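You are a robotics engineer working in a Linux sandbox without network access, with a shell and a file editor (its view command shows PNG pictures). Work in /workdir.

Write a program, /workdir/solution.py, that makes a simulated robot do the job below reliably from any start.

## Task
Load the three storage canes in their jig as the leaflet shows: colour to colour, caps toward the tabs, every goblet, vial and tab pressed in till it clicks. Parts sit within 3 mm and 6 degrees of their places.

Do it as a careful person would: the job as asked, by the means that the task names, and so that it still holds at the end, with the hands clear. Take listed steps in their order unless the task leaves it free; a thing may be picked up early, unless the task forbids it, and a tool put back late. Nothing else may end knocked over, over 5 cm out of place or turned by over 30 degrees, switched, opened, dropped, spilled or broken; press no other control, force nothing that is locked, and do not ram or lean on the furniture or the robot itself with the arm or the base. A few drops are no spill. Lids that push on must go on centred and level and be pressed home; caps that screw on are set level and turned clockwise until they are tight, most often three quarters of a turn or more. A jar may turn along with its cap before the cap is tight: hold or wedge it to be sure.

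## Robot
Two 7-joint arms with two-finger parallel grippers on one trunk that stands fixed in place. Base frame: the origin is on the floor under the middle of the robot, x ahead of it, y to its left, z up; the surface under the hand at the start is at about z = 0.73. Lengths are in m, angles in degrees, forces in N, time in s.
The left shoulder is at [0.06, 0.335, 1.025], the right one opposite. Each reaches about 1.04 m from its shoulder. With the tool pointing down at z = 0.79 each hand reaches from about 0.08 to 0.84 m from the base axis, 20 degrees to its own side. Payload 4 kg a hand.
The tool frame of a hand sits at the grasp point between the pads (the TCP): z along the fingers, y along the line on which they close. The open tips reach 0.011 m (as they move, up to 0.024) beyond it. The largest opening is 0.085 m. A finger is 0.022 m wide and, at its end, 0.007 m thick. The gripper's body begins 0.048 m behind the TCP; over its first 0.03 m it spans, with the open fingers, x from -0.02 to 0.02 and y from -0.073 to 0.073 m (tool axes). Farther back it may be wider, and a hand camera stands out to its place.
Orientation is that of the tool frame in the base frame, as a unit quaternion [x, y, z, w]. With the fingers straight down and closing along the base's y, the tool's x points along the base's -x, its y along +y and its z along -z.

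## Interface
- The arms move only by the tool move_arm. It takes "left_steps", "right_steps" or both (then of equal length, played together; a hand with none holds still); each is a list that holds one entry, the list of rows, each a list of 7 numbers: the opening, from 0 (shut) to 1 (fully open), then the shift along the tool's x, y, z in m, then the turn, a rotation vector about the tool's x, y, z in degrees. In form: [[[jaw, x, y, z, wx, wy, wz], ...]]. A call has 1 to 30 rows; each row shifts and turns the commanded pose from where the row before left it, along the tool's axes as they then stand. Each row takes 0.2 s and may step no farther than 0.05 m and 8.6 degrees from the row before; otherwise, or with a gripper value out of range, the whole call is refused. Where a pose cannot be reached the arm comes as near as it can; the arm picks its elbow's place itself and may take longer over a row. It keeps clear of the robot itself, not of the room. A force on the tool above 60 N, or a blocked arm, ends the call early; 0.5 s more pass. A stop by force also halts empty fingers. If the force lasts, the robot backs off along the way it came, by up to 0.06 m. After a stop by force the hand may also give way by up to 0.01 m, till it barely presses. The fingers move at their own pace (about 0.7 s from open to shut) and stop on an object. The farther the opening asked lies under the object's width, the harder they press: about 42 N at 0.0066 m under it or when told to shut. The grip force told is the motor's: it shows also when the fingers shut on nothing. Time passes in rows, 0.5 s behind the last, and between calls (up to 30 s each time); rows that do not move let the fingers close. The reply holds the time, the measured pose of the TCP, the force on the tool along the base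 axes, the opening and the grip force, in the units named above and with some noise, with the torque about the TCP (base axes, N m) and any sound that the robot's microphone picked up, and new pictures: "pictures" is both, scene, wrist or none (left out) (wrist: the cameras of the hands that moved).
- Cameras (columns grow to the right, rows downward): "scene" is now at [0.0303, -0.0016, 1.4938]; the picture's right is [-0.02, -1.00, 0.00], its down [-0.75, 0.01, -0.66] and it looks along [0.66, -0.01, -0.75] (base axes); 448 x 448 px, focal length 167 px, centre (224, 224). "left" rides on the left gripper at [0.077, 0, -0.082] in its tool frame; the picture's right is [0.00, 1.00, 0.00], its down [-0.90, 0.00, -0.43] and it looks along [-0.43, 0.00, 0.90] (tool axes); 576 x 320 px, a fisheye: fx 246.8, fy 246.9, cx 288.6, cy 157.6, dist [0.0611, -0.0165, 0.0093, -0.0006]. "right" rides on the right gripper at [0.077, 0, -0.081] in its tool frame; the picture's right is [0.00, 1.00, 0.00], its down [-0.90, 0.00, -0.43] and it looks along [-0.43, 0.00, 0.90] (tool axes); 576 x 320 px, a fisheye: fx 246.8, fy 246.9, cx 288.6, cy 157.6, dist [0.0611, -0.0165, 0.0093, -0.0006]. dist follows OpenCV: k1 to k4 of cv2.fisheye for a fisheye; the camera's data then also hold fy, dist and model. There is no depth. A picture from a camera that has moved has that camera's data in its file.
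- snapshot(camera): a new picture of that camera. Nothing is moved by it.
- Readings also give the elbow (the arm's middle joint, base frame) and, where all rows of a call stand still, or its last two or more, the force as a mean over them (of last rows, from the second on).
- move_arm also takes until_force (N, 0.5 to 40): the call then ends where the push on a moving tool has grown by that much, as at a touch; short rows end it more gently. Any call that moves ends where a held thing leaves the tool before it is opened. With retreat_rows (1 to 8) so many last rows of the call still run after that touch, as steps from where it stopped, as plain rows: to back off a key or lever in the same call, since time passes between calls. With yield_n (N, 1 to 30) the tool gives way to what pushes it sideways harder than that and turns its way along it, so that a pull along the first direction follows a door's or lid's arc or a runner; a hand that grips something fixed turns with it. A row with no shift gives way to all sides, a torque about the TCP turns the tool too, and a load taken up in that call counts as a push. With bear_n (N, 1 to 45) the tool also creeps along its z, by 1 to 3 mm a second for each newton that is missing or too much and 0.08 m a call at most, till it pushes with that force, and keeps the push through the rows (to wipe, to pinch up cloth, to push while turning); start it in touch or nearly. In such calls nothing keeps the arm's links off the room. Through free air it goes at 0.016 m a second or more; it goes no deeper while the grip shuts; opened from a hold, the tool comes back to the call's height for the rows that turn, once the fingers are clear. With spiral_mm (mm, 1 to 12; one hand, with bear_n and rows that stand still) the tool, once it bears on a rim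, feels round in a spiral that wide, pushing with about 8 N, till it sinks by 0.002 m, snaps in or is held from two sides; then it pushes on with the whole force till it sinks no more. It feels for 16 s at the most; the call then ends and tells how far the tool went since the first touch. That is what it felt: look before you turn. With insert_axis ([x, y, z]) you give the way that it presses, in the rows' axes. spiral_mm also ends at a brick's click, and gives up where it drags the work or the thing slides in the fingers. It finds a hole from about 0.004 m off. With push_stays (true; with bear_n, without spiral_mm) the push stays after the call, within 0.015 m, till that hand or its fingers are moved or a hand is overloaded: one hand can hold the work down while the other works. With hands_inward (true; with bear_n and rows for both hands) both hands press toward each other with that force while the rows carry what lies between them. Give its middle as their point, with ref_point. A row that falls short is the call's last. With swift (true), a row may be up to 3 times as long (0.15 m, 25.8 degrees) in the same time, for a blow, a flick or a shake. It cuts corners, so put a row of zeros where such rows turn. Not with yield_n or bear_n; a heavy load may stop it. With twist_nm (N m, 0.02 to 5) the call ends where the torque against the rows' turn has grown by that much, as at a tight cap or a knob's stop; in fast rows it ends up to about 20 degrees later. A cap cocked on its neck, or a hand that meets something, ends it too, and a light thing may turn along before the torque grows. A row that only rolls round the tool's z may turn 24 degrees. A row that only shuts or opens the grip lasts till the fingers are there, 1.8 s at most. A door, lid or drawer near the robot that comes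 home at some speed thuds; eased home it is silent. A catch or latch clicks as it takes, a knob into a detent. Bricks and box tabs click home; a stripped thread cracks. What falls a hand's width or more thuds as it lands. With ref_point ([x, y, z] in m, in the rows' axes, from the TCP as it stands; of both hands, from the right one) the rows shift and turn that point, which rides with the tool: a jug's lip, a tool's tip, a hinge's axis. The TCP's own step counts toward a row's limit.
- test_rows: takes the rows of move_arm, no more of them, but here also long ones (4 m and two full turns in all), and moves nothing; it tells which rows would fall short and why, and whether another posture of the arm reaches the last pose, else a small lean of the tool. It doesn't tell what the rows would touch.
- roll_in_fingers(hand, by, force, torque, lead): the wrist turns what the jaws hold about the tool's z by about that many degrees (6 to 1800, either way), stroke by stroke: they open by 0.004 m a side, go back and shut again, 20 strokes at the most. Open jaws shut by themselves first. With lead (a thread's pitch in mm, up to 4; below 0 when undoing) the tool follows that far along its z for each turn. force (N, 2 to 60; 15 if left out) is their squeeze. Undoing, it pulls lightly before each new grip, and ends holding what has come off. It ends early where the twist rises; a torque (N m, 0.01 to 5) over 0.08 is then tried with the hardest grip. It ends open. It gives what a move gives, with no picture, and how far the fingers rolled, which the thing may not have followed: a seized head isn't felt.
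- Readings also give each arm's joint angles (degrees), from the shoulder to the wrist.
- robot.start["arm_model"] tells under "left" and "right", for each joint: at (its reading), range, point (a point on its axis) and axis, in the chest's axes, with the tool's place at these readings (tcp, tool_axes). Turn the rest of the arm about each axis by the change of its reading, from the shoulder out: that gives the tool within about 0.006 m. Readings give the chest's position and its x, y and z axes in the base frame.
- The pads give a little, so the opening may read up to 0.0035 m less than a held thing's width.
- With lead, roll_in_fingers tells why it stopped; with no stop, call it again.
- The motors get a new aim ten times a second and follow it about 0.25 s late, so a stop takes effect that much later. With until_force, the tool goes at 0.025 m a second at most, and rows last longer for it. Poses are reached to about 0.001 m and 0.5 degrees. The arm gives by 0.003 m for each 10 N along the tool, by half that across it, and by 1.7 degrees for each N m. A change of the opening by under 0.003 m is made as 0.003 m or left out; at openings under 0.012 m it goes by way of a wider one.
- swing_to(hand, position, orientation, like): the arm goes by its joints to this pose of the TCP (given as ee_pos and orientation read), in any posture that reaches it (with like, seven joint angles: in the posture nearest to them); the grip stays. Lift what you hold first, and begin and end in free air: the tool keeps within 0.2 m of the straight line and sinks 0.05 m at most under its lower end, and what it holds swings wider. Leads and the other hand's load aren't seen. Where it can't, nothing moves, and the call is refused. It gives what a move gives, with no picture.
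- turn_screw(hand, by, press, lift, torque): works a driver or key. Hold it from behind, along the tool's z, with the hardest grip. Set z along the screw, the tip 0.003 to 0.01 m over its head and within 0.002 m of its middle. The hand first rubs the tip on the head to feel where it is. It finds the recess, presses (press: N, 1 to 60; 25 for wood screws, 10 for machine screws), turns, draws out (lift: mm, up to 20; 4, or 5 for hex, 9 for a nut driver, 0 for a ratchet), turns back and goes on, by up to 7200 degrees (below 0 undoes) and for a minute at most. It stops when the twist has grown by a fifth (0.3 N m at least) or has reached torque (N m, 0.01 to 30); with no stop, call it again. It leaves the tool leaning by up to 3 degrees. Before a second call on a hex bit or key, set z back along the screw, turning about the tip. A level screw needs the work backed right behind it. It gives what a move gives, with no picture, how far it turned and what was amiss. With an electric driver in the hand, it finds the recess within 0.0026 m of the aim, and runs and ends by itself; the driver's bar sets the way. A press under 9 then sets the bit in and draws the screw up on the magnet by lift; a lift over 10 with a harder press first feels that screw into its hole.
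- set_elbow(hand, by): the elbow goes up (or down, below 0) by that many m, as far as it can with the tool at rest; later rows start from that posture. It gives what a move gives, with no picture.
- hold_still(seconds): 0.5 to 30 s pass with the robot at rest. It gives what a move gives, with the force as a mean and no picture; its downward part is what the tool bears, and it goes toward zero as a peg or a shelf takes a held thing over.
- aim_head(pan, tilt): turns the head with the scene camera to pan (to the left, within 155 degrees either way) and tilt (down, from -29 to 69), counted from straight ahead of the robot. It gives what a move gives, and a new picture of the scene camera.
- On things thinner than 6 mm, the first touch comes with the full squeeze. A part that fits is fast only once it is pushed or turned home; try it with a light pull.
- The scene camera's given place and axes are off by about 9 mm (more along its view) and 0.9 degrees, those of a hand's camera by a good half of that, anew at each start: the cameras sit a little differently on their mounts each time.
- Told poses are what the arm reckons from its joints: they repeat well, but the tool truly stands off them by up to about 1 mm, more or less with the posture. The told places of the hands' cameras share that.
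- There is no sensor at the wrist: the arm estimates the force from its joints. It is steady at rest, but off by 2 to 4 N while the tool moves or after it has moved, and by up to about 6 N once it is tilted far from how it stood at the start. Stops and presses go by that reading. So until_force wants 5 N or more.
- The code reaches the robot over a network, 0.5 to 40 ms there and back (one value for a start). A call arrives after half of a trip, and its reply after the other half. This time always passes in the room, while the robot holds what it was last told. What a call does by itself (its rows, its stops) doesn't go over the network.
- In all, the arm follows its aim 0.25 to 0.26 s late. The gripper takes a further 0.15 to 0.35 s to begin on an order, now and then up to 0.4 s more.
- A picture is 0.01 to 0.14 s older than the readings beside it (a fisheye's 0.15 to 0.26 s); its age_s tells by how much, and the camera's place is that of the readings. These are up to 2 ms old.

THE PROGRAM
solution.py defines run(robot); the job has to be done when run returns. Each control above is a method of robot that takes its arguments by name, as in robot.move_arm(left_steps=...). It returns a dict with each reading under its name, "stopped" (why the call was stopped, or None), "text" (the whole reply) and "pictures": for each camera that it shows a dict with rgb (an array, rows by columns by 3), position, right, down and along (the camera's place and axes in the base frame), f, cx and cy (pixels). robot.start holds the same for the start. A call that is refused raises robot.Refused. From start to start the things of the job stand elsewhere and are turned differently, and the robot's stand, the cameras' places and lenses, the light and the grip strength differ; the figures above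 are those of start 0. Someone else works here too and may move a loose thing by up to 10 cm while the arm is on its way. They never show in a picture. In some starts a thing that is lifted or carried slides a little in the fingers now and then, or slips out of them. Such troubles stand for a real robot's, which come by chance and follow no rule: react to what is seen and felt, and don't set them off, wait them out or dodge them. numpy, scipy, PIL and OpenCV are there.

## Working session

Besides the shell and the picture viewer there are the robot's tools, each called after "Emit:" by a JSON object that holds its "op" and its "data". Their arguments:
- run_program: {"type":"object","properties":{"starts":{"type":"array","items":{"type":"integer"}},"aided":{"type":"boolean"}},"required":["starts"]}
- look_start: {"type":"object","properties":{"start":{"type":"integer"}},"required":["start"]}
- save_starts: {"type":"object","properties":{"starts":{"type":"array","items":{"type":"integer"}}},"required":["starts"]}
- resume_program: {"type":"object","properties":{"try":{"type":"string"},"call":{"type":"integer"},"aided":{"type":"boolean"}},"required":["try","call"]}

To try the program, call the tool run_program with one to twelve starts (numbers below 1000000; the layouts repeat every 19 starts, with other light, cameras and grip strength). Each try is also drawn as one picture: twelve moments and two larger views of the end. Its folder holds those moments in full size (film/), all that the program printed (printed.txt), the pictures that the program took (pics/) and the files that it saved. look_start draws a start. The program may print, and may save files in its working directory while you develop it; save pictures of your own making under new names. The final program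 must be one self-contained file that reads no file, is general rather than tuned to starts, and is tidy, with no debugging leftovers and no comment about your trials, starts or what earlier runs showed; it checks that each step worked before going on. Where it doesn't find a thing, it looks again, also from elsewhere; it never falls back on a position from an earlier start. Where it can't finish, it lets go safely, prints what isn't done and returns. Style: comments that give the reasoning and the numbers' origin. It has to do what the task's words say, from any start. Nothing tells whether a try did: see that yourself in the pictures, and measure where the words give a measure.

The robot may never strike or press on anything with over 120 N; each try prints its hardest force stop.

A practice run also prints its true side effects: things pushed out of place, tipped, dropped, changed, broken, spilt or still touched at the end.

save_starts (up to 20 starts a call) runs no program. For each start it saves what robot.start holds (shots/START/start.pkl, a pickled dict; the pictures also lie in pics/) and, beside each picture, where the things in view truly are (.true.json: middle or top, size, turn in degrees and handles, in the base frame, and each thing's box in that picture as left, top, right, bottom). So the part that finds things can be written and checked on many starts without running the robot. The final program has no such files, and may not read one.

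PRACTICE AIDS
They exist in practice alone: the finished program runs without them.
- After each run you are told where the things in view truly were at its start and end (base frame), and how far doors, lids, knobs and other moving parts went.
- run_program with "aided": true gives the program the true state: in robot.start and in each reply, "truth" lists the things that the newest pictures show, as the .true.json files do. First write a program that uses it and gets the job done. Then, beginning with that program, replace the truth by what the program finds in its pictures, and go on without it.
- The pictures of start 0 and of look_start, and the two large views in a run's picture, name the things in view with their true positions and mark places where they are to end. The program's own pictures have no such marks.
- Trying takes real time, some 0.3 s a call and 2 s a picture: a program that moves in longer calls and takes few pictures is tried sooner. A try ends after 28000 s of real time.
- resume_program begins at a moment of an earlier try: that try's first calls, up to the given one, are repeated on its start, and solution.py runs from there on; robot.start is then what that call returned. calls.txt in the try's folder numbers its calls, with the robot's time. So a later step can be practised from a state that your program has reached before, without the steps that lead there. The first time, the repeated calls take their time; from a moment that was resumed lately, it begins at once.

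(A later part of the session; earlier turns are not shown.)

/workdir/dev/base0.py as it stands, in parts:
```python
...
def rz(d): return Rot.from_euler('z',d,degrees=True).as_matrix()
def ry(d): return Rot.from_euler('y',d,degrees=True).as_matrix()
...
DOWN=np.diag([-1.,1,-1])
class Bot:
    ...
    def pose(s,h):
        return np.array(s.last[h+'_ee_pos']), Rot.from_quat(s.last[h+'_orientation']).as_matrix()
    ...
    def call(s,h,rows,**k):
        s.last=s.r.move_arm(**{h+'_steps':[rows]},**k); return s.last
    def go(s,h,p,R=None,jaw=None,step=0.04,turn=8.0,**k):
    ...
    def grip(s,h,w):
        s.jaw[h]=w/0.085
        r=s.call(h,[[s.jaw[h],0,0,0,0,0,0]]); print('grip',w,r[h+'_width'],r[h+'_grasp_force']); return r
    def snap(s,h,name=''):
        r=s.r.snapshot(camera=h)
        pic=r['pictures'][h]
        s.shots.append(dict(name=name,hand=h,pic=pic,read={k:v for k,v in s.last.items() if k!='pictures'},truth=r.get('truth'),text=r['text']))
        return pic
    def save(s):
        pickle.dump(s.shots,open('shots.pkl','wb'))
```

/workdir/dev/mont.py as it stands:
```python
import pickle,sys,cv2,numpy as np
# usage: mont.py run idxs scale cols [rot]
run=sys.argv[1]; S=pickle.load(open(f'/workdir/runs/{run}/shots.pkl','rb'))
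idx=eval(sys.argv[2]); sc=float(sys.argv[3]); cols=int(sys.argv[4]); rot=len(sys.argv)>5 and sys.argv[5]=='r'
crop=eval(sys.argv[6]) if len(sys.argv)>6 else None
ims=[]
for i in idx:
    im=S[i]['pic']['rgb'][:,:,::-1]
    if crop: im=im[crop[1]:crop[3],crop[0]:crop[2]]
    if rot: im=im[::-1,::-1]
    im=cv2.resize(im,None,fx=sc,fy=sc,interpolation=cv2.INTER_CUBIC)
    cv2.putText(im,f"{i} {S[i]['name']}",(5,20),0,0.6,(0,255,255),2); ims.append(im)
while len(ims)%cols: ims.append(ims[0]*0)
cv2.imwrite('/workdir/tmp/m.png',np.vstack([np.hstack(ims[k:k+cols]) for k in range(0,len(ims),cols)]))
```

```bash
cd /workdir/dev && cat >> base0.py <<'E'
SH={'left':np.array([0.06,0.335,1.025]),'right':np.array([0.06,-0.335,1.025])}
def ik(h,p,R,sw=0.):
    a,b=0.4208,0.3143
    W=np.array(p)-0.3095*R[:,2]-SH[h]; d=np.linalg.norm(W)
    if d>a+b: return None
    n=W/d; up=np.array([0,0,1.])-n*n[2]; up/=np.linalg.norm(up); sd=np.cross(up,n)
    ca=(a*a+d*d-b*b)/(2*a*d); s=np.radians(sw)
    E=a*(ca*n+np.sqrt(1-ca*ca)*(np.cos(s)*up+np.sin(s)*sd))
    q1=np.degrees(np.arctan2(E[1],E[0])); q2=np.degrees(np.arccos(E[2]/a))
    M=rz(q1)@ry(q2); f=M.T@(W-E)/b
    q3=np.degrees(np.arctan2(f[1],f[0])); q4=np.degrees(np.arccos(f[2]))
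    M=M@rz(q3)@ry(q4); N=M.T@R@rz(180)
    q5,q6,q7=Rot.from_matrix(N).as_euler('ZYZ',degrees=True)
    q=np.array([-q1,q2,q3,q4,q5,q6,q7])
    if h=='right': q[::2]*=-1
    return q
def quat(R): return [float(v) for v in Rot.from_matrix(R).as_quat()]
def swing(b,h,p,R,sw=0):
    q=ik(h,p,R,sw)
    b.last=b.r.swing_to(hand=h,position=[float(v) for v in p],orientation=quat(R),like=[float(v) for v in np.clip(q,-174,174)])
    print('swing',h,p,np.round(q),'->',b.last[h+'_joint angles'],b.last[h+'_ee_pos'],b.last[h+'_elbow'],b.last['stopped'],b.last['clock'])
def still(b,t=0.5):
    b.last=b.r.hold_still(seconds=t); return b.last
E
cat > e2.py <<'E'
def run(robot):
    b=Bot(robot)
    for h in('left','right'):
        print(ik(h,*b.pose(h)), robot.start[h+'_joint angles'])
    swing(b,'left',[0.4,0.45,1.0],rz(90)@DOWN)
    h='right'
    swing(b,h,[0.55,-0.15,0.95],rz(90)@DOWN)
    print(b.last['text'])
    # semantics of the commanded pose
    for k in range(4):
        for d in (1,-1):
            r=b.call(h,[[1,0.03*d,0,0,0,0,0]]*3); a=r[h+'_ee_pos'],r[h+'_orientation']; r=still(b); print(d,a,r[h+'_ee_pos'],r[h+'_orientation'],r[h+'_joint angles'],r['clock'])
    for k in range(6):
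        r=b.call(h,[[1,0.0003,0,0,0,0,0]]); print('tiny',r[h+'_ee_pos'])
    def view(p,yaw,tilt=0,name='jig'):
        b.go(h,p,rz(yaw)@ry(-tilt)@DOWN); still(b); b.snap(h,name)
    view([0.6,-0.13,0.88],90); view([0.6,0.0,0.88],90)
    view([0.6,0.09,0.80],90); view([0.6,-0.12,0.80],90)
    view([0.55,-0.05,0.9],170); view([0.56,-0.18,0.8],170); view([0.56,0.07,0.8],170)
    view([0.6,-0.12,0.88],260); view([0.6,-0.2,0.80],260); view([0.6,0.02,0.80],260)
    view([0.72,-0.2,0.80],260); view([0.72,-0.13,0.80],260); view([0.72,-0.05,0.80],260)
    view([0.70,-0.18,0.80],180);view([0.70,-0.08,0.80],180)
    view([0.72,-0.15,0.80],90); view([0.72,-0.08,0.80],90)
    view([0.73,-0.16,0.785],30,30,'cane');view([0.73,-0.05,0.785],30,30,'cane');view([0.73,0.07,0.785],30,30,'cane')
    view([0.70,-0.2,0.80],90,30,'cane');view([0.73,-0.19,0.78],90,40,'cane')
    view([0.55,-0.2,0.85],90)
    view([0.507,-0.255,0.775],45,30,'tab');view([0.507,-0.255,0.775],135,30,'tab');view([0.507,-0.26,0.775],225,30,'tab')
    view([0.5,-0.2,0.9],180)
    view([0.5,-0.2,1.0],90,50,'room');view([0.7,-0.3,0.95],70,50,'room')
    # the other gripper
    b.go('left',[0.5,0.12,0.95],rz(180)@DOWN)
    view([0.5,-0.02,1.02],90,65,'grip')
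    b.grip('left',0.03); still(b); b.snap(h,'grip')
    b.go('left',[0.5,0.12,0.95],rz(90)@DOWN); still(b); b.snap(h,'grip')
    for w in (0.085,0.06,0.03,0.02,0.012,0.0):
        b.grip('left',w); still(b); b.snap(h,'grip%g'%w); b.snap('left','own%g'%w)
    b.save()
E
cat base0.py e2.py > ../solution.py
```

```text
(no output)
```

Emit:
{"op": "run_program", "data": {"starts": [0]}}

```text
start 0: the program ran to its end; ended at 155 s after 145 calls; force stops 0; side effects: none; picture: runs/004_start0/film.png
truly, at the start (base frame, m): red storage cane middle [0.81, -0.05, 0.748], turned -90.0 degrees; blue storage cane middle [0.73, -0.05, 0.748], turned -90.0 degrees; green storage cane middle [0.77, -0.05, 0.748], turned -90.0 degrees; red straw goblet middle [0.475, -0.047, 0.736], turned -49.0 degrees; red practice vial middle [0.479, 0.148, 0.736], turned 131.0 degrees; red practice vial middle [0.702, 0.236, 0.74], turned -132.0 degrees; red practice vial middle [0.36, -0.005, 0.736], turned 154.0 degrees; red cane tab middle [0.507, -0.26, 0.736], turned 45.0 degrees; blue straw goblet middle [0.563, -0.389, 0.739], turned -112.0 degrees; blue practice vial middle [0.675, 0.118, 0.744], turned -1.0 degrees; blue practice vial middle [0.477, 0.267, 0.736], turned -66.0 degrees; blue practice vial middle [0.59, -0.133, 0.744], turned 97.0 degrees; blue cane tab middle [0.695, -0.198, 0.736], turned -75.0 degrees; green straw goblet middle [0.672, -0.045, 0.744], turned -96.0 degrees; green practice vial middle [0.774, 0.231, 0.736], turned -80.0 degrees; green practice vial middle [0.623, -0.064, 0.744], turned -95.0 degrees
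truly, at the end (base frame, m): red storage cane middle [0.81, -0.05, 0.748], turned -90.0 degrees; blue storage cane middle [0.73, -0.05, 0.748], turned -90.0 degrees; green storage cane middle [0.77, -0.05, 0.748], turned -90.0 degrees; red straw goblet middle [0.475, -0.047, 0.736], turned -49.0 degrees; red practice vial middle [0.479, 0.148, 0.736], turned 131.0 degrees; red practice vial middle [0.702, 0.236, 0.74], turned -132.0 degrees; red practice vial middle [0.36, -0.005, 0.736], turned 154.0 degrees; blue straw goblet middle [0.563, -0.389, 0.739], turned -112.0 degrees; blue practice vial middle [0.675, 0.118, 0.744], turned -1.0 degrees; blue practice vial middle [0.477, 0.267, 0.736], turned -66.0 degrees; blue practice vial middle [0.59, -0.133, 0.744], turned 97.0 degrees; blue cane tab middle [0.695, -0.198, 0.736], turned -75.0 degrees; green straw goblet middle [0.672, -0.045, 0.744], turned -96.0 degrees; green practice vial middle [0.774, 0.231, 0.736], turned -80.0 degrees; green practice vial middle [0.623, -0.064, 0.744], turned -95.0 degrees; green practice vial middle [0.575, 0.066, 0.744], turned 90.0 degrees
 65.1, -29.2, 57.8, -4.3, 60.7, -87.2] t 101.0
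right go [ 0.73 -0.19  0.78] err [-0.3  2.7  1.5] ang 0.35 F [-1.0, -0.2, 0.8] J [-15.8, 74.3, -33.7, 47.4, -8.7, 65.2, -81.5] t 103.0
right go [ 0.55 -0.2   0.85] err [ 0.7 -3.7  0.8] ang 0.65 F [-0.8, 0.6, -1.6] J [7.3, 39.0, -11.8, 89.9, 10.1, 52.1, -113.1] t 105.9
stopped stopped in row 7 (right hand): the arm was blocked (upper arm on something outside); the commanded pose is now the measured one
right go [ 0.507 -0.255  0.775] err [ 6.1 21.1 10.2] ang 8.13 F [0.1, 0.1, 1.1] J [-21.0, 41.5, -28.4, 121.8, -15.2, 3.1, -111.3] t 109.8
stopped stopped in row 3 (right hand): the arm was blocked (upper arm on something outside); the commanded pose is now the measured one
right go [ 0.507 -0.255  0.775] err [ 7.  33.7 10.2] ang 77.8 F [0.8, -0.2, -0.1] J [-20.6, 42.3, -29.2, 120.0, -13.1, 5.8, -108.4] t 112.6
stopped stopped in row 4 (right hand): the arm was blocked (upper arm on something outside); the commanded pose is now the measured one
right go [ 0.507 -0.26   0.775] err [ 7.5 45.2 17.8] ang 151.38 F [-1.1, 0.3, 0.6] J [-21.0, 42.9, -29.2, 114.0, -12.1, 17.3, -93.8] t 115.6
right go [ 0.5 -0.2  0.9] err [ 0.2  0.4 -0.2] ang 0.23 F [-0.2, 0.4, -1.0] J [-10.2, 35.7, -41.5, 95.7, 26.7, 58.8, -40.0] t 120.0
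stopped stopped in row 9 (right hand): the arm was blocked (upper arm on something outside); the commanded pose is now the measured one
right go [ 0.5 -0.2  1. ] err [ -2.5  14.  -42.2] ang 46.06 F [0.4, -0.1, 0.1] J [-23.0, 37.8, -39.1, 86.8, -6.6, 68.5, -54.2] t 124.1
stopped stopped in row 4 (right hand): the arm was blocked (upper arm on something outside); the commanded pose is now the measured one
right go [ 0.7  -0.3   0.95] err [-161.6  103.3   17.2] ang 52.79 F [-1.2, -0.1, -1.1] J [-22.7, 38.7, -32.8, 82.6, -14.2, 68.8, -55.5] t 127.1
left go [0.5  0.12 0.95] err [ 0.1 -0.4  0.4] ang 0.34 F [-0.6, 0.3, -0.3] J [38.3, 29.5, 20.4, 86.7, -11.0, 65.9, -16.1] t 131.1
stopped stopped in row 6 (right hand): the arm was blocked (upper arm on something outside); the commanded pose is now the measured one
right go [ 0.5  -0.02  1.02] err [-2.9 -1.7  2.6] ang 4.56 F [-0.7, 0.3, -0.2] J [-22.6, 38.6, -41.7, 101.4, -51.6, 49.5, -60.3] t 133.9
grip 0.03 0.0303 0.0
left go [0.5  0.12 0.95] err [-0.6  0.7 -0.7] ang 0.2 F [0.8, 0.9, -1.0] J [23.5, 28.9, -2.9, 86.5, 1.7, 64.6, 63.4] t 140.4
grip 0.085 0.0852 0.0
grip 0.06 0.0603 0.1
grip 0.03 0.0303 0.0
grip 0.02 0.0204 0.1
grip 0.012 0.0123 0.1
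grip 0.0 0.0 30.8
```

```bash
cd /workdir; cut -c1-190 runs/004_start0/printed.txt | head -80
```

```text
[ 29.5778  18.5734   0.      82.5216  -0.      78.9049 150.4222] [1.0, 23.4, -42.1, 81.8, 15.7, 80.7, 136.7]
[  7.9685  14.0702   0.      86.5965  -0.      79.3333 172.0315] [-33.1, 23.6, -59.8, 85.4, 20.4, 82.7, 152.8]
swing left [0.4, 0.45, 1.0] [-19.  10.   0. 104.   0.  66. 109.] -> [-21.8, 10.1, -2.3, 104.3, 0.4, 65.5, 109.3] [0.3996, 0.4506, 0.9999] [0.1259, 0.362, 1.4389] None 2.6
swing right [0.55, -0.15, 0.95] [  21.   33.    0.   78.   -0.   68. -111.] -> [20.9, 33.4, 1.5, 78.5, -0.9, 68.4, -109.1] [0.5502, -0.1498, 0.9496] [0.2779, -0.2521, 1.376] None 16.5
clock: 16.5
left_ee_pos: [0.4001, 0.45, 0.9998]
left_orientation: [-0.706, 0.708, 0.0, 0.001]
left_force: [-0.4, -0.6, -1.1]
left_moment: [0.08, -0.32, 0.08]
left_width: 0.0852
left_grasp_force: 0.1
left_joint angles: [-21.6, 10.1, -2.4, 104.3, 0.5, 65.5, 109.3]
left_elbow: [0.1259, 0.362, 1.4389]
right_ee_pos: [0.5502, -0.1498, 0.9496]
right_orientation: [0.708, -0.706, -0.001, 0.002]
right_force: [0.0, 0.2, 0.6]
right_moment: [0.05, 0.01, -0.04]
right_width: 0.0852
right_grasp_force: 0.0
right_joint angles: [20.9, 33.4, 1.5, 78.5, -0.9, 68.4, -109.1]
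right_elbow: [0.2779, -0.2521, 1.376]
chest position: [0.0, 0.0, 1.0248]
chest axes: [[1.0, 0.0, 0.0], [0.0, 1.0, 0.0], [0.0, 0.0, 1.0]]
head pan, tilt: [-1.1, 48.9]
1 ([0.5493, -0.2398, 0.9503], [0.709, -0.705, -0.002, 0.001]) [0.5496, -0.2397, 0.9502] [0.708, -0.706, 0.0, 0.002] [12.0, 30.2, 2.7, 83.9, -1.5, 66.1, -98.9] 18.6
-1 ([0.5506, -0.1498, 0.9498], [0.708, -0.706, 0.001, 0.003]) [0.5505, -0.1499, 0.9499] [0.708, -0.706, -0.001, 0.001] [21.5, 33.3, 2.5, 78.5, -1.5, 68.4, -108.6] 20.8
1 ([0.5496, -0.2396, 0.9504], [0.709, -0.705, -0.002, 0.0]) [0.5499, -0.2401, 0.9504] [0.708, -0.706, -0.001, 0.002] [11.5, 30.2, 1.9, 83.9, -1.0, 66.1, -99.1] 22.9
-1 ([0.5497, -0.1499, 0.9495], [0.708, -0.706, 0.0, 0.002]) [0.5497, -0.1499, 0.9498] [0.708, -0.706, -0.001, 0.001] [21.1, 33.2, 1.8, 78.6, -1.1, 68.3, -109.0] 25.1
1 ([0.5502, -0.24, 0.9499], [0.708, -0.706, -0.002, 0.001]) [0.5499, -0.2399, 0.9496] [0.708, -0.706, -0.001, 0.002] [12.1, 30.3, 2.9, 83.9, -1.6, 66.0, -98.7] 27.2
-1 ([0.5502, -0.1505, 0.9502], [-0.707, 0.707, 0.0, -0.001]) [0.5499, -0.1502, 0.9499] [0.708, -0.706, -0.001, 0.0] [21.5, 33.2, 2.7, 78.7, -1.7, 68.2, -108.5] 29.4
1 ([0.55, -0.2397, 0.9503], [0.708, -0.706, -0.002, 0.0]) [0.5501, -0.24, 0.9501] [0.708, -0.706, -0.001, 0.0] [11.6, 30.2, 2.2, 84.0, -1.3, 66.0, -99.1] 31.5
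-1 ([0.5503, -0.1495, 0.9498], [0.708, -0.706, 0.0, 0.001]) [0.5503, -0.1503, 0.9502] [0.708, -0.707, -0.001, 0.0] [21.1, 33.2, 2.0, 78.6, -1.3, 68.3, -108.9] 33.7
tiny [0.5503, -0.1503, 0.9502]
tiny [0.5503, -0.1503, 0.9501]
tiny [0.5501, -0.1512, 0.9502]
tiny [0.5501, -0.1511, 0.9503]
tiny [0.5501, -0.1511, 0.9502]
tiny [0.5498, -0.1521, 0.95]
right go [ 0.6  -0.13  0.88] err [0.9 0.4 0.8] ang 0.23 F [-1.3, 0.7, -0.4] J [21.6, 44.2, 2.6, 71.5, -2.0, 64.4, -108.7] t 39.2
right go [0.6  0.   0.88] err [ 0.5 -0.5 -0.4] ang 0.58 F [-0.3, -0.2, 1.0] J [32.5, 52.4, 2.6, 54.7, -1.8, 73.2, -120.8] t 41.6
right go [0.6  0.09 0.8 ] err [0.3 0.4 1.4] ang 0.26 F [1.0, 0.9, 0.6] J [38.9, 65.3, 3.4, 41.2, -3.0, 73.4, -126.7] t 44.0
right go [ 0.6  -0.12  0.8 ] err [-0.4 -0.7 -0.7] ang 0.49 F [-0.2, -0.5, -0.2] J [21.4, 50.5, 1.1, 75.3, -1.6, 54.4, -109.6] t 46.8
right go [ 0.55 -0.05  0.9 ] err [ 1.  -0.6 -0.6] ang 0.17 F [-0.1, 0.1, -0.2] J [19.4, 43.3, -19.5, 72.4, 14.5, 66.7, -49.6] t 50.3
right go [ 0.56 -0.18  0.8 ] err [-1.1  0.3 -1.4] ang 0.16 F [1.3, 1.5, 1.0] J [5.5, 46.2, -18.7, 88.9, 18.0, 47.9, -40.9] t 52.9
right go [0.56 0.07 0.8 ] err [ 0.6 -0.9  1.1] ang 0.02 F [0.9, 1.0, -1.3] J [31.6, 59.5, -17.0, 57.2, 16.1, 65.4, -57.3] t 56.7
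right go [ 0.6  -0.12  0.88] err [-0.7  1.1 -1.5] ang 0.39 F [-0.1, 0.7, 1.5] J [2.2, 51.2, -40.2, 69.7, 32.0, 70.1, 38.0] t 61.4
right go [ 0.6 -0.2  0.8] err [ 0.1 -0.3  0.6] ang 0.29 F [1.2, -0.1, 0.6] J [-6.2, 53.9, -37.4, 80.6, 35.6, 57.2, 41.1] t 63.6
right go [0.6  0.02 0.8 ] err [ 1.9 -0.2  0.6] ang 0.42 F [-0.5, 0.2, -0.3] J [19.5, 63.5, -35.5, 55.4, 33.7, 69.6, 29.4] t 67.1
right go [ 0.72 -0.2   0.8 ] err [ 0.1  0.9 -1.1] ang 0.32 F [1.3, 1.3, 0.3] J [0.3, 68.0, -36.1, 44.4, 34.3, 75.3, 54.7] t 70.9
right go [ 0.72 -0.13  0.8 ] err [ 0.2 -0.9  0. ] ang 0.24 F [0.7, 1.6, -0.4] J [7.7, 70.2, -35.0, 38.0, 33.5, 78.0, 51.3] t 73.6
right go [ 0.72 -0.05  0.8 ] err [ 0.1 -0.3  0. ] ang 0.18 F [-0.4, -0.3, -0.2] J [18.0, 76.2, -33.4, 21.4, 32.6, 85.8, 50.3] t 75.8
right go [ 0.7  -0.18  0.8 ] err [ 0.  -0.7  0.1] ang 0.41 F [-0.3, 1.0, 0.1] J [4.3, 63.3, -24.3, 50.9, 22.9, 69.9, -24.4] t 79.7
right go [ 0.7  -0.08  0.8 ] err [ 0.5 -1.3  1.1] ang 0.26 F [0.1, 1.0, -0.6] J [14.3, 67.9, -24.5, 39.5, 23.4, 75.6, -30.2] t 82.7
right go [ 0.72 -0.15  0.8 ] err [-1.1  2.  -0.8] ang 0.18 F [1.0, 1.4, -0.7] J [12.5, 65.7, -9.3, 41.7, 8.9, 72.9, -109.0] t 87.5
right go [ 0.72 -0.08  0.8 ] err [ 0.3 -1.1 -0.1] ang 0.41 F [-0.3, 1.6, 0.0] J [18.7, 71.0, -8.4, 29.1, 8.0, 80.3, -112.6] t 89.5
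right go [ 0.73  -0.16   0.785] err [ 0.1 -0.1  0.6] ang 0.5 F [-0.8, 1.7, 0.5] J [4.6, 52.4, -9.0, 85.2, -12.9, 14.9, -147.1] t 92.8
right go [ 0.73  -0.05   0.785] err [-0.1 -0.6  0.4] ang 0.16 F [1.9, -0.3, 0.3] J [20.8, 54.6, 0.5, 78.4, -16.7, 18.2, -156.0] t 95.0
right go [0.73  0.07  0.785] err [-0.8  1.2  0.1] ang 0.25 F [0.5, 0.5, 1.0] J [39.3, 61.2, 18.3, 64.7, -30.5, 27.6, -161.0] t 97.4
right go [ 0.7 -0.2  0.8] err [ 1.  -0.8 -0.2] ang 0.16 F [-0.6, 0.8, -0.7] J [-13.9, 65.1, -29.2, 57.8, -4.3, 60.7, -87.2] t 101.0
right go [ 0.73 -0.19  0.78] err [-0.3  2.7  1.5] ang 0.35 F [-1.0, -0.2, 0.8] J [-15.8, 74.3, -33.7, 47.4, -8.7, 65.2, -81.5] t 103.0
right go [ 0.55 -0.2   0.85] err [ 0.7 -3.7  0.8] ang 0.65 F [-0.8, 0.6, -1.6] J [7.3, 39.0, -11.8, 89.9, 10.1, 52.1, -113.1] t 105.9
stopped stopped in row 7 (right hand): the arm was blocked (upper arm on something outside); the commanded pose is now the measured one
right go [ 0.507 -0.255  0.775] err [ 6.1 21.1 10.2] ang 8.13 F [0.1, 0.1, 1.1] J [-21.0, 41.5, -28.4, 121.8, -15.2, 3.1, -111.3] t 109.8
stopped stopped in row 3 (right hand): the arm was blocked (upper arm on something outside); the commanded pose is now the measured one
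right go [ 0.507 -0.255  0.775] err [ 7.  33.7 10.2] ang 77.8 F [0.8, -0.2, -0.1] J [-20.6, 42.3, -29.2, 120.0, -13.1, 5.8, -108.4] t 112.6
stopped stopped in row 4 (right hand): the arm was blocked (upper arm on something outside); the commanded pose is now the measured one
right go [ 0.507 -0.26   0.775] err [ 7.5 45.2 17.8] ang 151.38 F [-1.1, 0.3, 0.6] J [-21.0, 42.9, -29.2, 114.0, -12.1, 17.3, -93.8] t 115.6
right go [ 0.5 -0.2  0.9] err [ 0.2  0.4 -0.2] ang 0.23 F [-0.2, 0.4, -1.0] J [-10.2, 35.7, -41.5, 95.7, 26.7, 58.8, -40.0] t 120.0
stopped stopped in row 9 (right hand): the arm was blocked (upper arm on something outside); the commanded pose is now the measured one
right go [ 0.5 -0.2  1. ] err [ -2.5  14.  -42.2] ang 46.06 F [0.4, -0.1, 0.1] J [-23.0, 37.8, -39.1, 86.8, -6.6, 68.5, -54.2] t 124.1
stopped stopped in row 4 (right hand): the arm was blocked (upper arm on something outside); the commanded pose is now the measured one
right go [ 0.7  -0.3   0.95] err [-161.6  103.3   17.2] ang 52.79 F [-1.2, -0.1, -1.1] J [-22.7, 38.7, -32.8, 82.6, -14.2, 68.8, -55.5] t 127.1
left go [0.5  0.12 0.95] err [ 0.1 -0.4  0.4] ang 0.34 F [-0.6, 0.3, -0.3] J [38.3, 29.5, 20.4, 86.7, -11.0, 65.9, -16.1] t 131.1
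stopped stopped in row 6 (right hand): the arm was blocked (upper arm on something outside); the commanded pose is now the measured one
right go [ 0.5  -0.02  1.02] err [-2.9 -1.7  2.6] ang 4.56 F [-0.7, 0.3, -0.2] J [-22.6, 38.6, -41.7, 101.4, -51.6, 49.5, -60.3] t 133.9
grip 0.03 0.0303 0.0
left go [0.5  0.12 0.95] err [-0.6  0.7 -0.7] ang 0.2 F [0.8, 0.9, -1.0] J [23.5, 28.9, -2.9, 86.5, 1.7, 64.6, 63.4] t 140.4
grip 0.085 0.0852 0.0
grip 0.06 0.0603 0.1
grip 0.03 0.0303 0.0
```

```bash
cd /workdir; cat > dev/geo.py <<'E'
import numpy as np, cv2, pickle
from scipy.spatial.transform import Rotation as Rot
np.set_printoptions(precision=4, suppress=True, linewidth=200)
def proj(p,X):
    C=np.array([p['right'],p['down'],p['along']]); Y=(np.asarray(X)-p['position'])@C.T
    if p.get('model')!='fisheye': return np.stack([p['cx']+p['f']*Y[...,0]/Y[...,2],p['cy']+p['f']*Y[...,1]/Y[...,2]],-1)
    r=np.hypot(Y[...,0],Y[...,1])+1e-12; t=np.arctan2(r,Y[...,2]); k=p['dist']; t2=t*t
    s=t*(1+t2*(k[0]+t2*(k[1]+t2*(k[2]+t2*k[3]))))/r
    return np.stack([p['cx']+p['f']*s*Y[...,0],p['cy']+p['fy']*s*Y[...,1]],-1)
def ray(p,uv):
    uv=np.asarray(uv,float); C=np.array([p['right'],p['down'],p['along']])
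    x=(uv[...,0]-p['cx'])/p['f']; y=(uv[...,1]-p['cy'])/p.get('fy',p['f'])
    if p.get('model')!='fisheye':
        d=np.stack([x,y,x*0+1],-1); return d@C/np.linalg.norm(d,axis=-1,keepdims=True)
    rd=np.hypot(x,y)+1e-12; t=rd.copy(); k=p['dist']
    for _ in range(12):
        t2=t*t; t=rd/(1+t2*(k[0]+t2*(k[1]+t2*(k[2]+t2*k[3]))))
    return np.stack([np.sin(t)*x/rd,np.sin(t)*y/rd,np.cos(t)],-1)@C
def onz(p,uv,z):
    d=ray(p,uv); return p['position']+d*((z-p['position'][2])/d[...,2])[...,None]
def ortho(p,x0,x1,y0,y1,z,res):
    xs=np.arange(x1,x0,-res); ys=np.arange(y1,y0,-res)
    X=np.stack([*np.meshgrid(xs,ys,indexing='ij'),np.full((len(xs),len(ys)),z)],-1)
    uv=proj(p,X).astype(np.float32)
    return cv2.remap(p['rgb'],uv[...,0],uv[...,1],cv2.INTER_CUBIC)
def grid(im,x1,y1,res,step):
    im=im.copy()
    for x in np.arange(np.floor(x1/step)*step,x1-im.shape[0]*res,-step):
        r=int(round((x1-x)/res)); cv2.line(im,(0,r),(12,r),(0,255,255),1); cv2.putText(im,'%g'%round(x,4),(14,r+4),0,0.4,(0,255,255),1)
    for y in np.arange(np.floor(y1/step)*step,y1-im.shape[1]*res,-step):
        c=int(round((y1-y)/res)); cv2.line(im,(c,0),(c,12),(0,255,255),1); cv2.putText(im,'%g'%round(y,4),(c-15,24),0,0.4,(0,255,255),1)
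    return im
E
python3 - <<'E'
import sys; sys.path.insert(0,'dev')
from geo import *
ims=[]
for s in (0,8,15):
    d=pickle.load(open(f'shots/{s}/start.pkl','rb'))
    ims.append(grid(ortho(d['pictures']['right'],0.1,1.25,-0.8,0.3,0.73,0.002)[:,:,::-1],1.25,0.3,0.002,0.1))
top=np.hstack(ims)
ims=[]
for s in (0,8,15):
    d=pickle.load(open(f'shots/{s}/start.pkl','rb'))
    ims.append(cv2.resize(d['pictures']['scene']['rgb'][:,:,::-1],(550,550)))
cv2.imwrite('tmp/m.png',np.vstack([top,np.hstack(ims)]))
E
python3 dev/mont.py 004_start0 "[26,27,28,29,30,31,33,34,36,38,40,42]" 1 3 r; cp tmp/m.png tmp/m2.png; python3 - <<'E'
import sys; sys.path.insert(0,'/workdir/dev')
from geo import *
ims=[]
for s in (0,8,15):
    d=pickle.load(open(f'/workdir/shots/{s}/start.pkl','rb'))
    ims.append(grid(ortho(d['pictures']['right'],0.1,1.25,-0.8,0.3,0.73,0.002)[:,:,::-1],1.25,0.3,0.002,0.1))
top=np.hstack(ims)
ims=[]
for s in (0,8,15):
    d=pickle.load(open(f'/workdir/shots/{s}/start.pkl','rb'))
    ims.append(cv2.resize(d['pictures']['scene']['rgb'][:,:,::-1],(top.shape[1]//3,550)))
cv2.imwrite('/workdir/tmp/m.png',np.vstack([top,np.hstack(ims)]))
E
```

```text
(no output)
```

View /workdir/tmp/m.png

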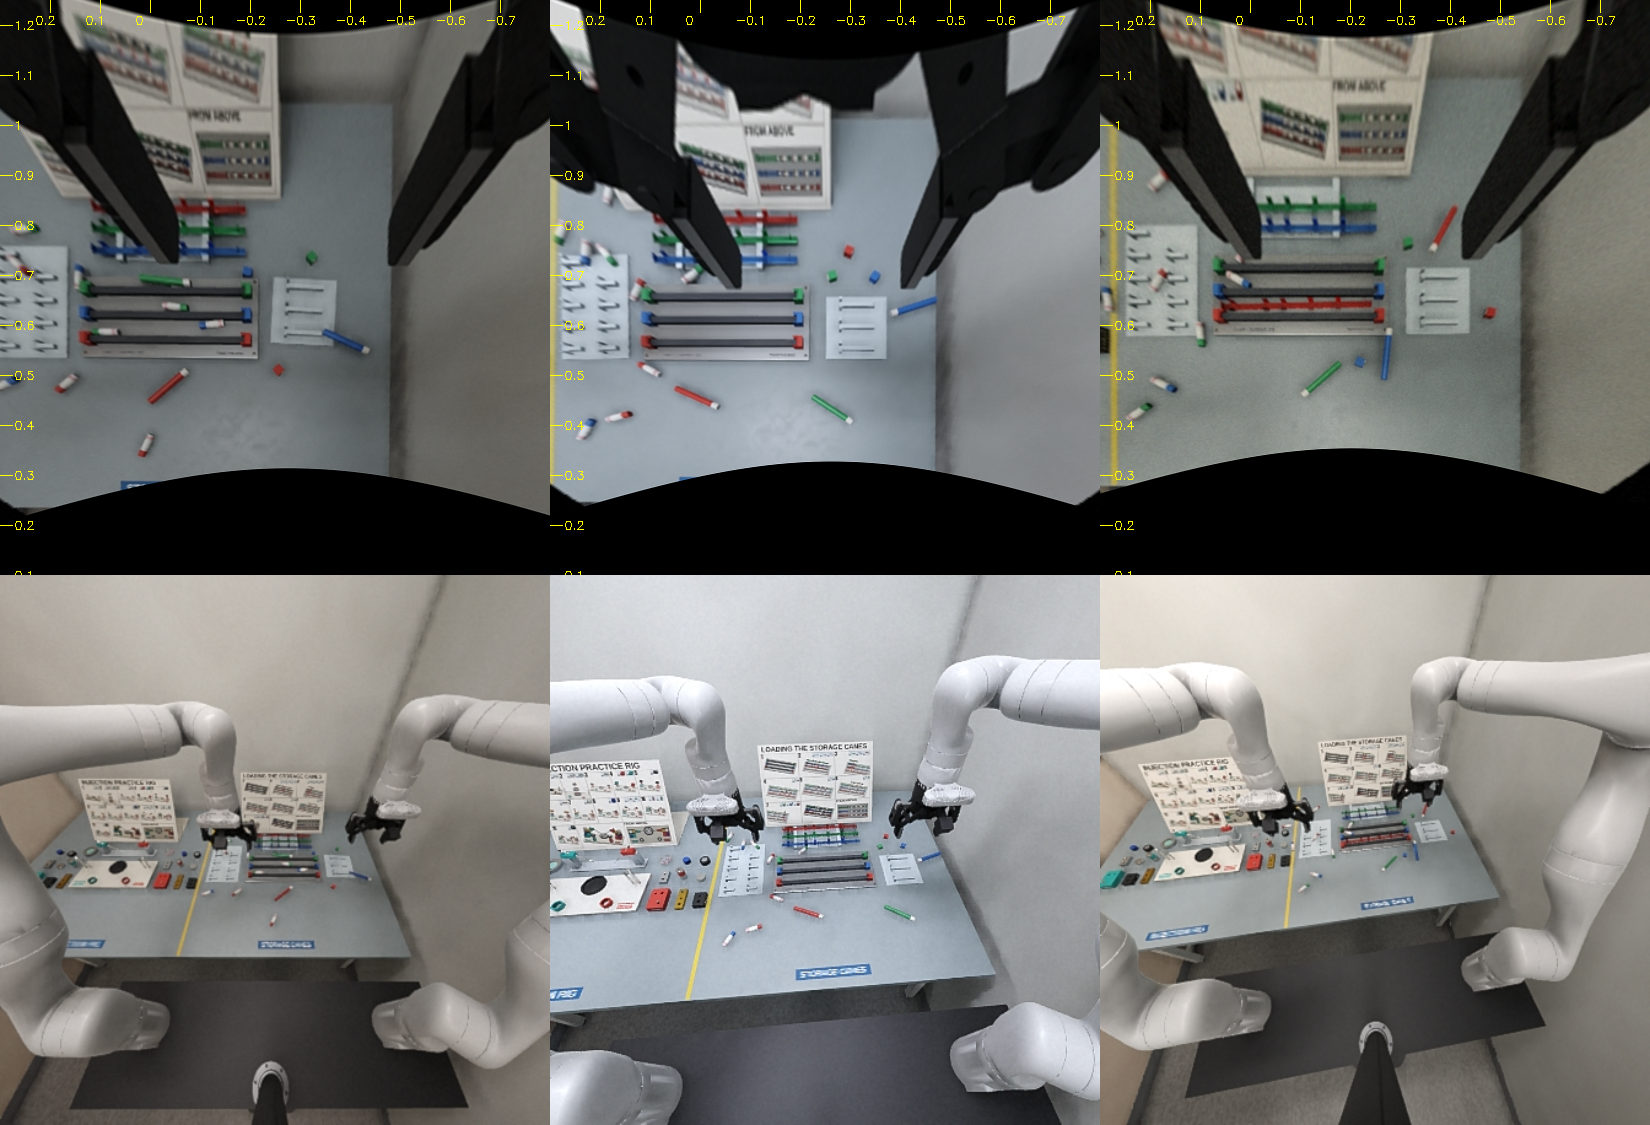

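View /workdir/tmp/m2.png

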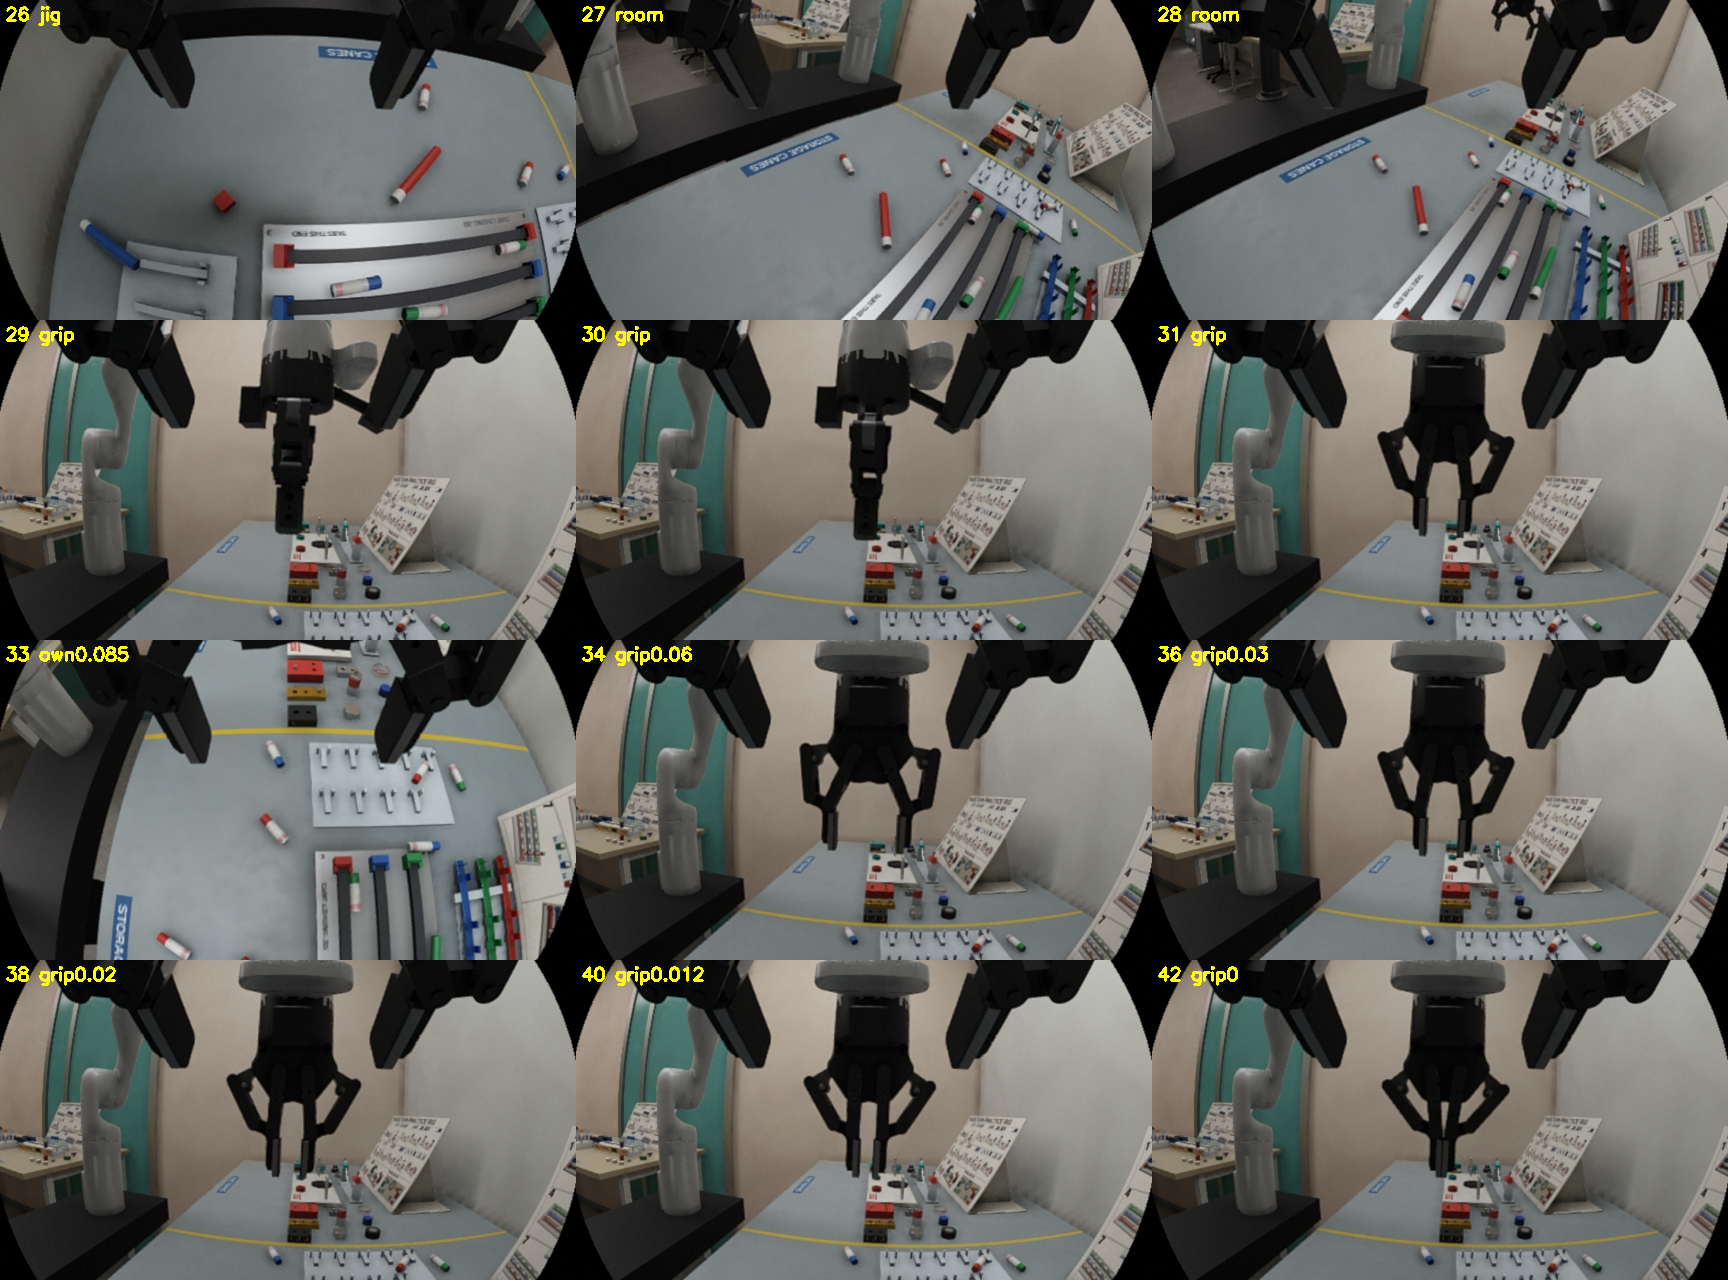

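```bash
cd /workdir; cat > dev/cal0.py <<'E'
import sys; sys.path.insert(0,'/workdir/dev')
from geo import *
from scipy.optimize import least_squares
S=pickle.load(open('/workdir/runs/004_start0/shots.pkl','rb'))
def corr(p,c):
    q=dict(p); C=np.array([p['right'],p['down'],p['along']]).T
    u,_,vt=np.linalg.svd(C); C=u@vt
    q['position']=p['position']+C@c[:3]; C=C@Rot.from_rotvec(c[3:6]).as_matrix(); q['right'],q['down'],q['along']=C.T
    return q
if __name__=='__main__':
    sift=cv2.SIFT_create(contrastThreshold=0.01)
    F=[]; res=0.0006
    for i in range(27):
        p=S[i]['pic']; o=ortho(p,0.33,0.86,-0.45,0.33,0.742,res); g=cv2.cvtColor(o,cv2.COLOR_RGB2GRAY)
        k,d=sift.detectAndCompute(g,None)
        X=np.array([[0.86-a.pt[1]*res,0.33-a.pt[0]*res,0.742] for a in k]); uv=proj(p,X)
        ok=(uv[:,0]>30)&(uv[:,0]<546)&(uv[:,1]>5)&(uv[:,1]<315)&(np.linalg.norm(X-p['position'],axis=1)<0.3)
        F.append((X[ok],uv[ok],d[ok]))
    M=[]
    for i in range(27):
        for j in range(i):
            m=cv2.BFMatcher().knnMatch(F[i][2],F[j][2],k=2)
            for a,b in m:
                if a.distance<0.7*b.distance and np.linalg.norm(F[i][0][a.queryIdx]-F[j][0][a.trainIdx])<0.02: M.append((i,j,*F[i][1][a.queryIdx],*F[j][1][a.trainIdx]))
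    M=np.array(M); print(len(M)); I=M[:,0].astype(int); J=M[:,1].astype(int)
    def f(c):
        P=[corr(S[i]['pic'],c) for i in range(27)]
        a=np.zeros((len(M),3)); b=a.copy(); A=a.copy(); B=a.copy()
        for i in range(27):
            a[I==i]=ray(P[i],M[I==i,2:4]); A[I==i]=P[i]['position']; b[J==i]=ray(P[i],M[J==i,4:6]); B[J==i]=P[i]['position']
        n=np.cross(a,b); n/=np.linalg.norm(n,axis=1,keepdims=True)
        return ((A-B)*n).sum(1)*1000
    r=least_squares(f,np.zeros(6),loss='cauchy',f_scale=1,x_scale=0.005); r=least_squares(f,r.x,loss='cauchy',f_scale=.3,x_scale=0.005)
    print(r.x[:3]*1000,np.degrees(r.x[3:]),np.median(abs(r.fun)))
    np.save('/workdir/dev/c0.npy',r.x)
E
python3 dev/cal0.py; python3 - <<'E'
import sys; sys.path.insert(0,'/workdir/dev')
from cal0 import *
c=np.load('/workdir/dev/c0.npy')
for i in range(27): print(i,corr(S[i]['pic'],c)['position'],end='; ')
def o(i,x0,x1,y0,y1,z,res=0.0002,g=0.01): return grid(np.clip(ortho(corr(S[i]['pic'],c),x0,x1,y0,y1,z,res)[:,:,::-1]*1.3,0,255).astype(np.uint8),x1,y1,res,g)
a=np.hstack([o(6,0.52,0.70,-0.03,0.13,0.755),o(5,0.52,0.70,-0.23,-0.07,0.755)])
cv2.imwrite('/workdir/tmp/m.png',a)
E
```

```text
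1009
[-2.6074 -1.2351  6.2734] [ 0.0463 -0.0137 -0.4837] 0.41853831301950645
0 [ 0.6026 -0.2057  0.9542]; 1 [ 0.6024 -0.0754  0.9542]; 2 [0.6025 0.0146 0.8747]; 3 [ 0.6032 -0.1965  0.8733]; 4 [ 0.6259 -0.0609  0.9739]; 5 [ 0.6342 -0.1904  0.8736]; 6 [0.6359 0.0584 0.875 ]; 7 [ 0.61   -0.0442  0.9531]; 8 [ 0.6104 -0.1255  0.875 ]; 9 [0.6129 0.0949 0.8747]; 10 [ 0.7308 -0.1239  0.8731]; 11 [ 0.7304 -0.0554  0.874 ]; 12 [0.7304 0.0253 0.8741]; 13 [ 0.776  -0.1779  0.8735]; 14 [ 0.7759 -0.0784  0.8747]; 15 [ 0.7212 -0.224   0.8737]; 16 [ 0.7232 -0.1556  0.8738]; 17 [ 0.6424 -0.2137  0.8122]; 18 [ 0.6412 -0.1039  0.8117]; 19 [0.6426 0.0167 0.8112]; 20 [ 0.7034 -0.3032  0.8258]; 21 [ 0.7318 -0.2921  0.7878]; 22 [ 0.5531 -0.2786  0.9253]; 23 [ 0.4521 -0.3137  0.8195]; 24 [ 0.4609 -0.3064  0.8192]; 25 [ 0.4876 -0.3106  0.8282]; 26 [ 0.5757 -0.1975  0.9739]; 
```

View /workdir/tmp/m.png

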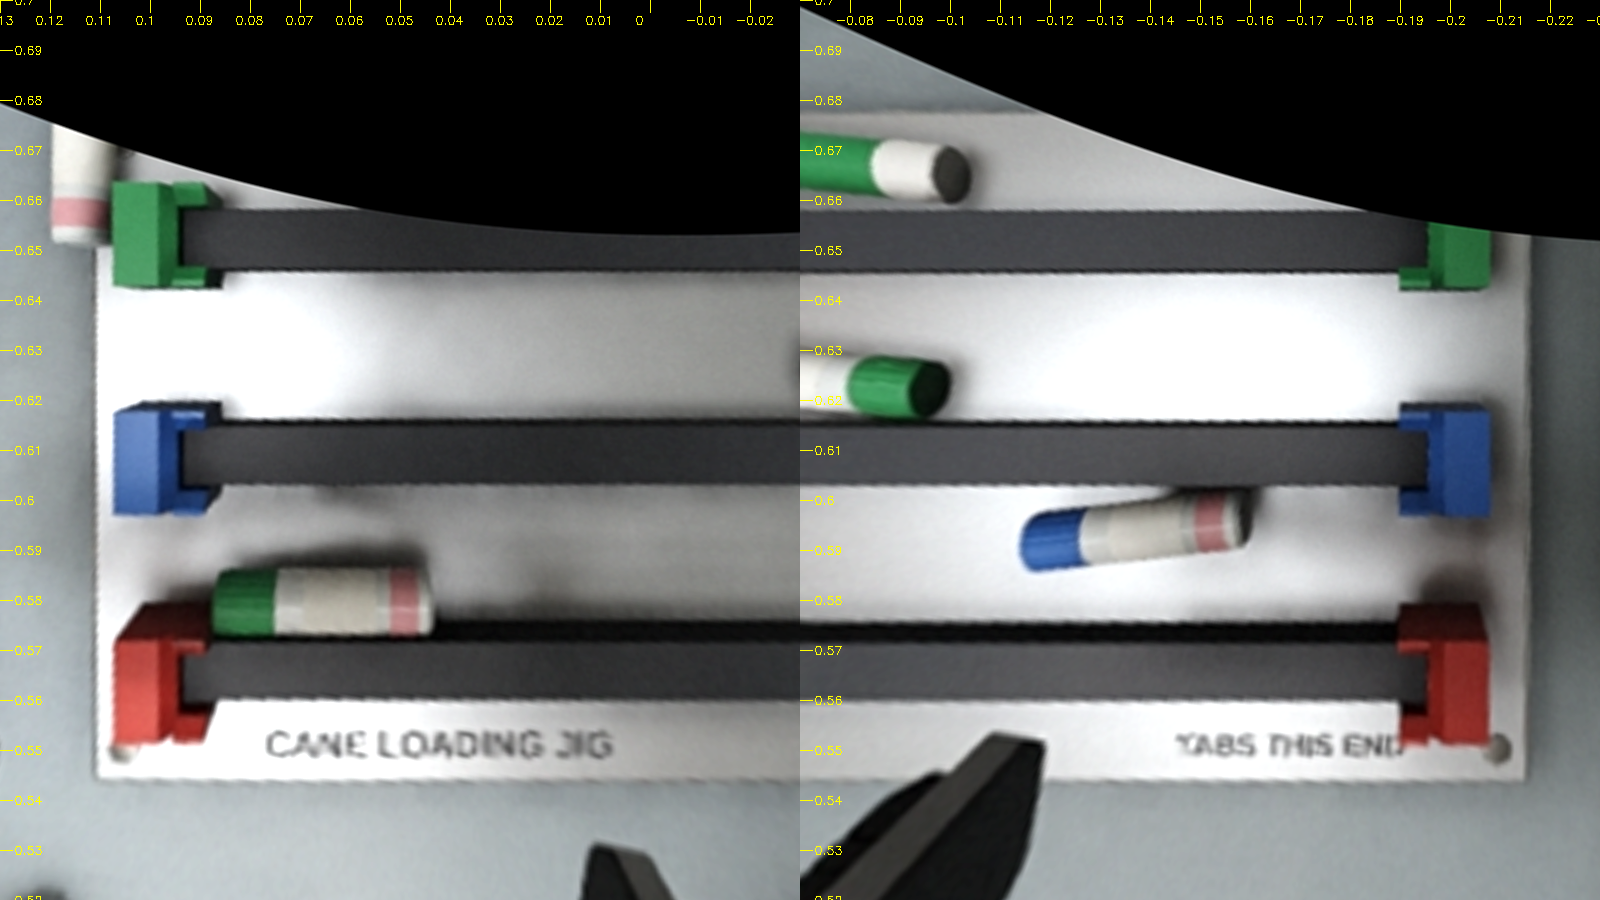

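```bash
cd /workdir; python3 - <<'E'
import sys; sys.path.insert(0,'/workdir/dev')
from cal0 import *
c=np.load('/workdir/dev/c0.npy')
def o(i,x0,x1,y0,y1,z,res=0.0002,g=0.01): return grid(np.clip(ortho(corr(S[i]['pic'],c),x0,x1,y0,y1,z,res)[:,:,::-1]*1.4,0,255).astype(np.uint8),x1,y1,res,g)
a=[o(i,0.71,0.755,-0.21,0.11,0.744) for i in (13,14,11,12,15)]
def cr(i,X,w=50,s=4):
    p=corr(S[i]['pic'],c); u,v=proj(p,np.array(X)).astype(int)
    im=cv2.getRectSubPix(p['rgb'],(2*w,2*w),(float(u),float(v)))[::-1,::-1,::-1]
    return cv2.resize(np.clip(im*1.5,0,255).astype(np.uint8),(400,400),interpolation=cv2.INTER_LANCZOS4)
b=np.hstack([cr(17,[0.73,-0.18,0.748],35),cr(21,[0.73,-0.18,0.748],30),cr(18,[0.73,-0.07,0.748],35),cr(19,[0.73,0.08,0.748],35)])
d=np.hstack([cr(23,[0.507,-0.26,0.736],30),cr(25,[0.507,-0.26,0.736],30),cr(21,[0.695,-0.198,0.736],30),cr(17,[0.695,-0.198,0.736],35)])
cv2.imwrite('/workdir/tmp/m.png',np.vstack([x[:,:1600] for x in a]+[b,d]))
E
```

```text
(no output)
```

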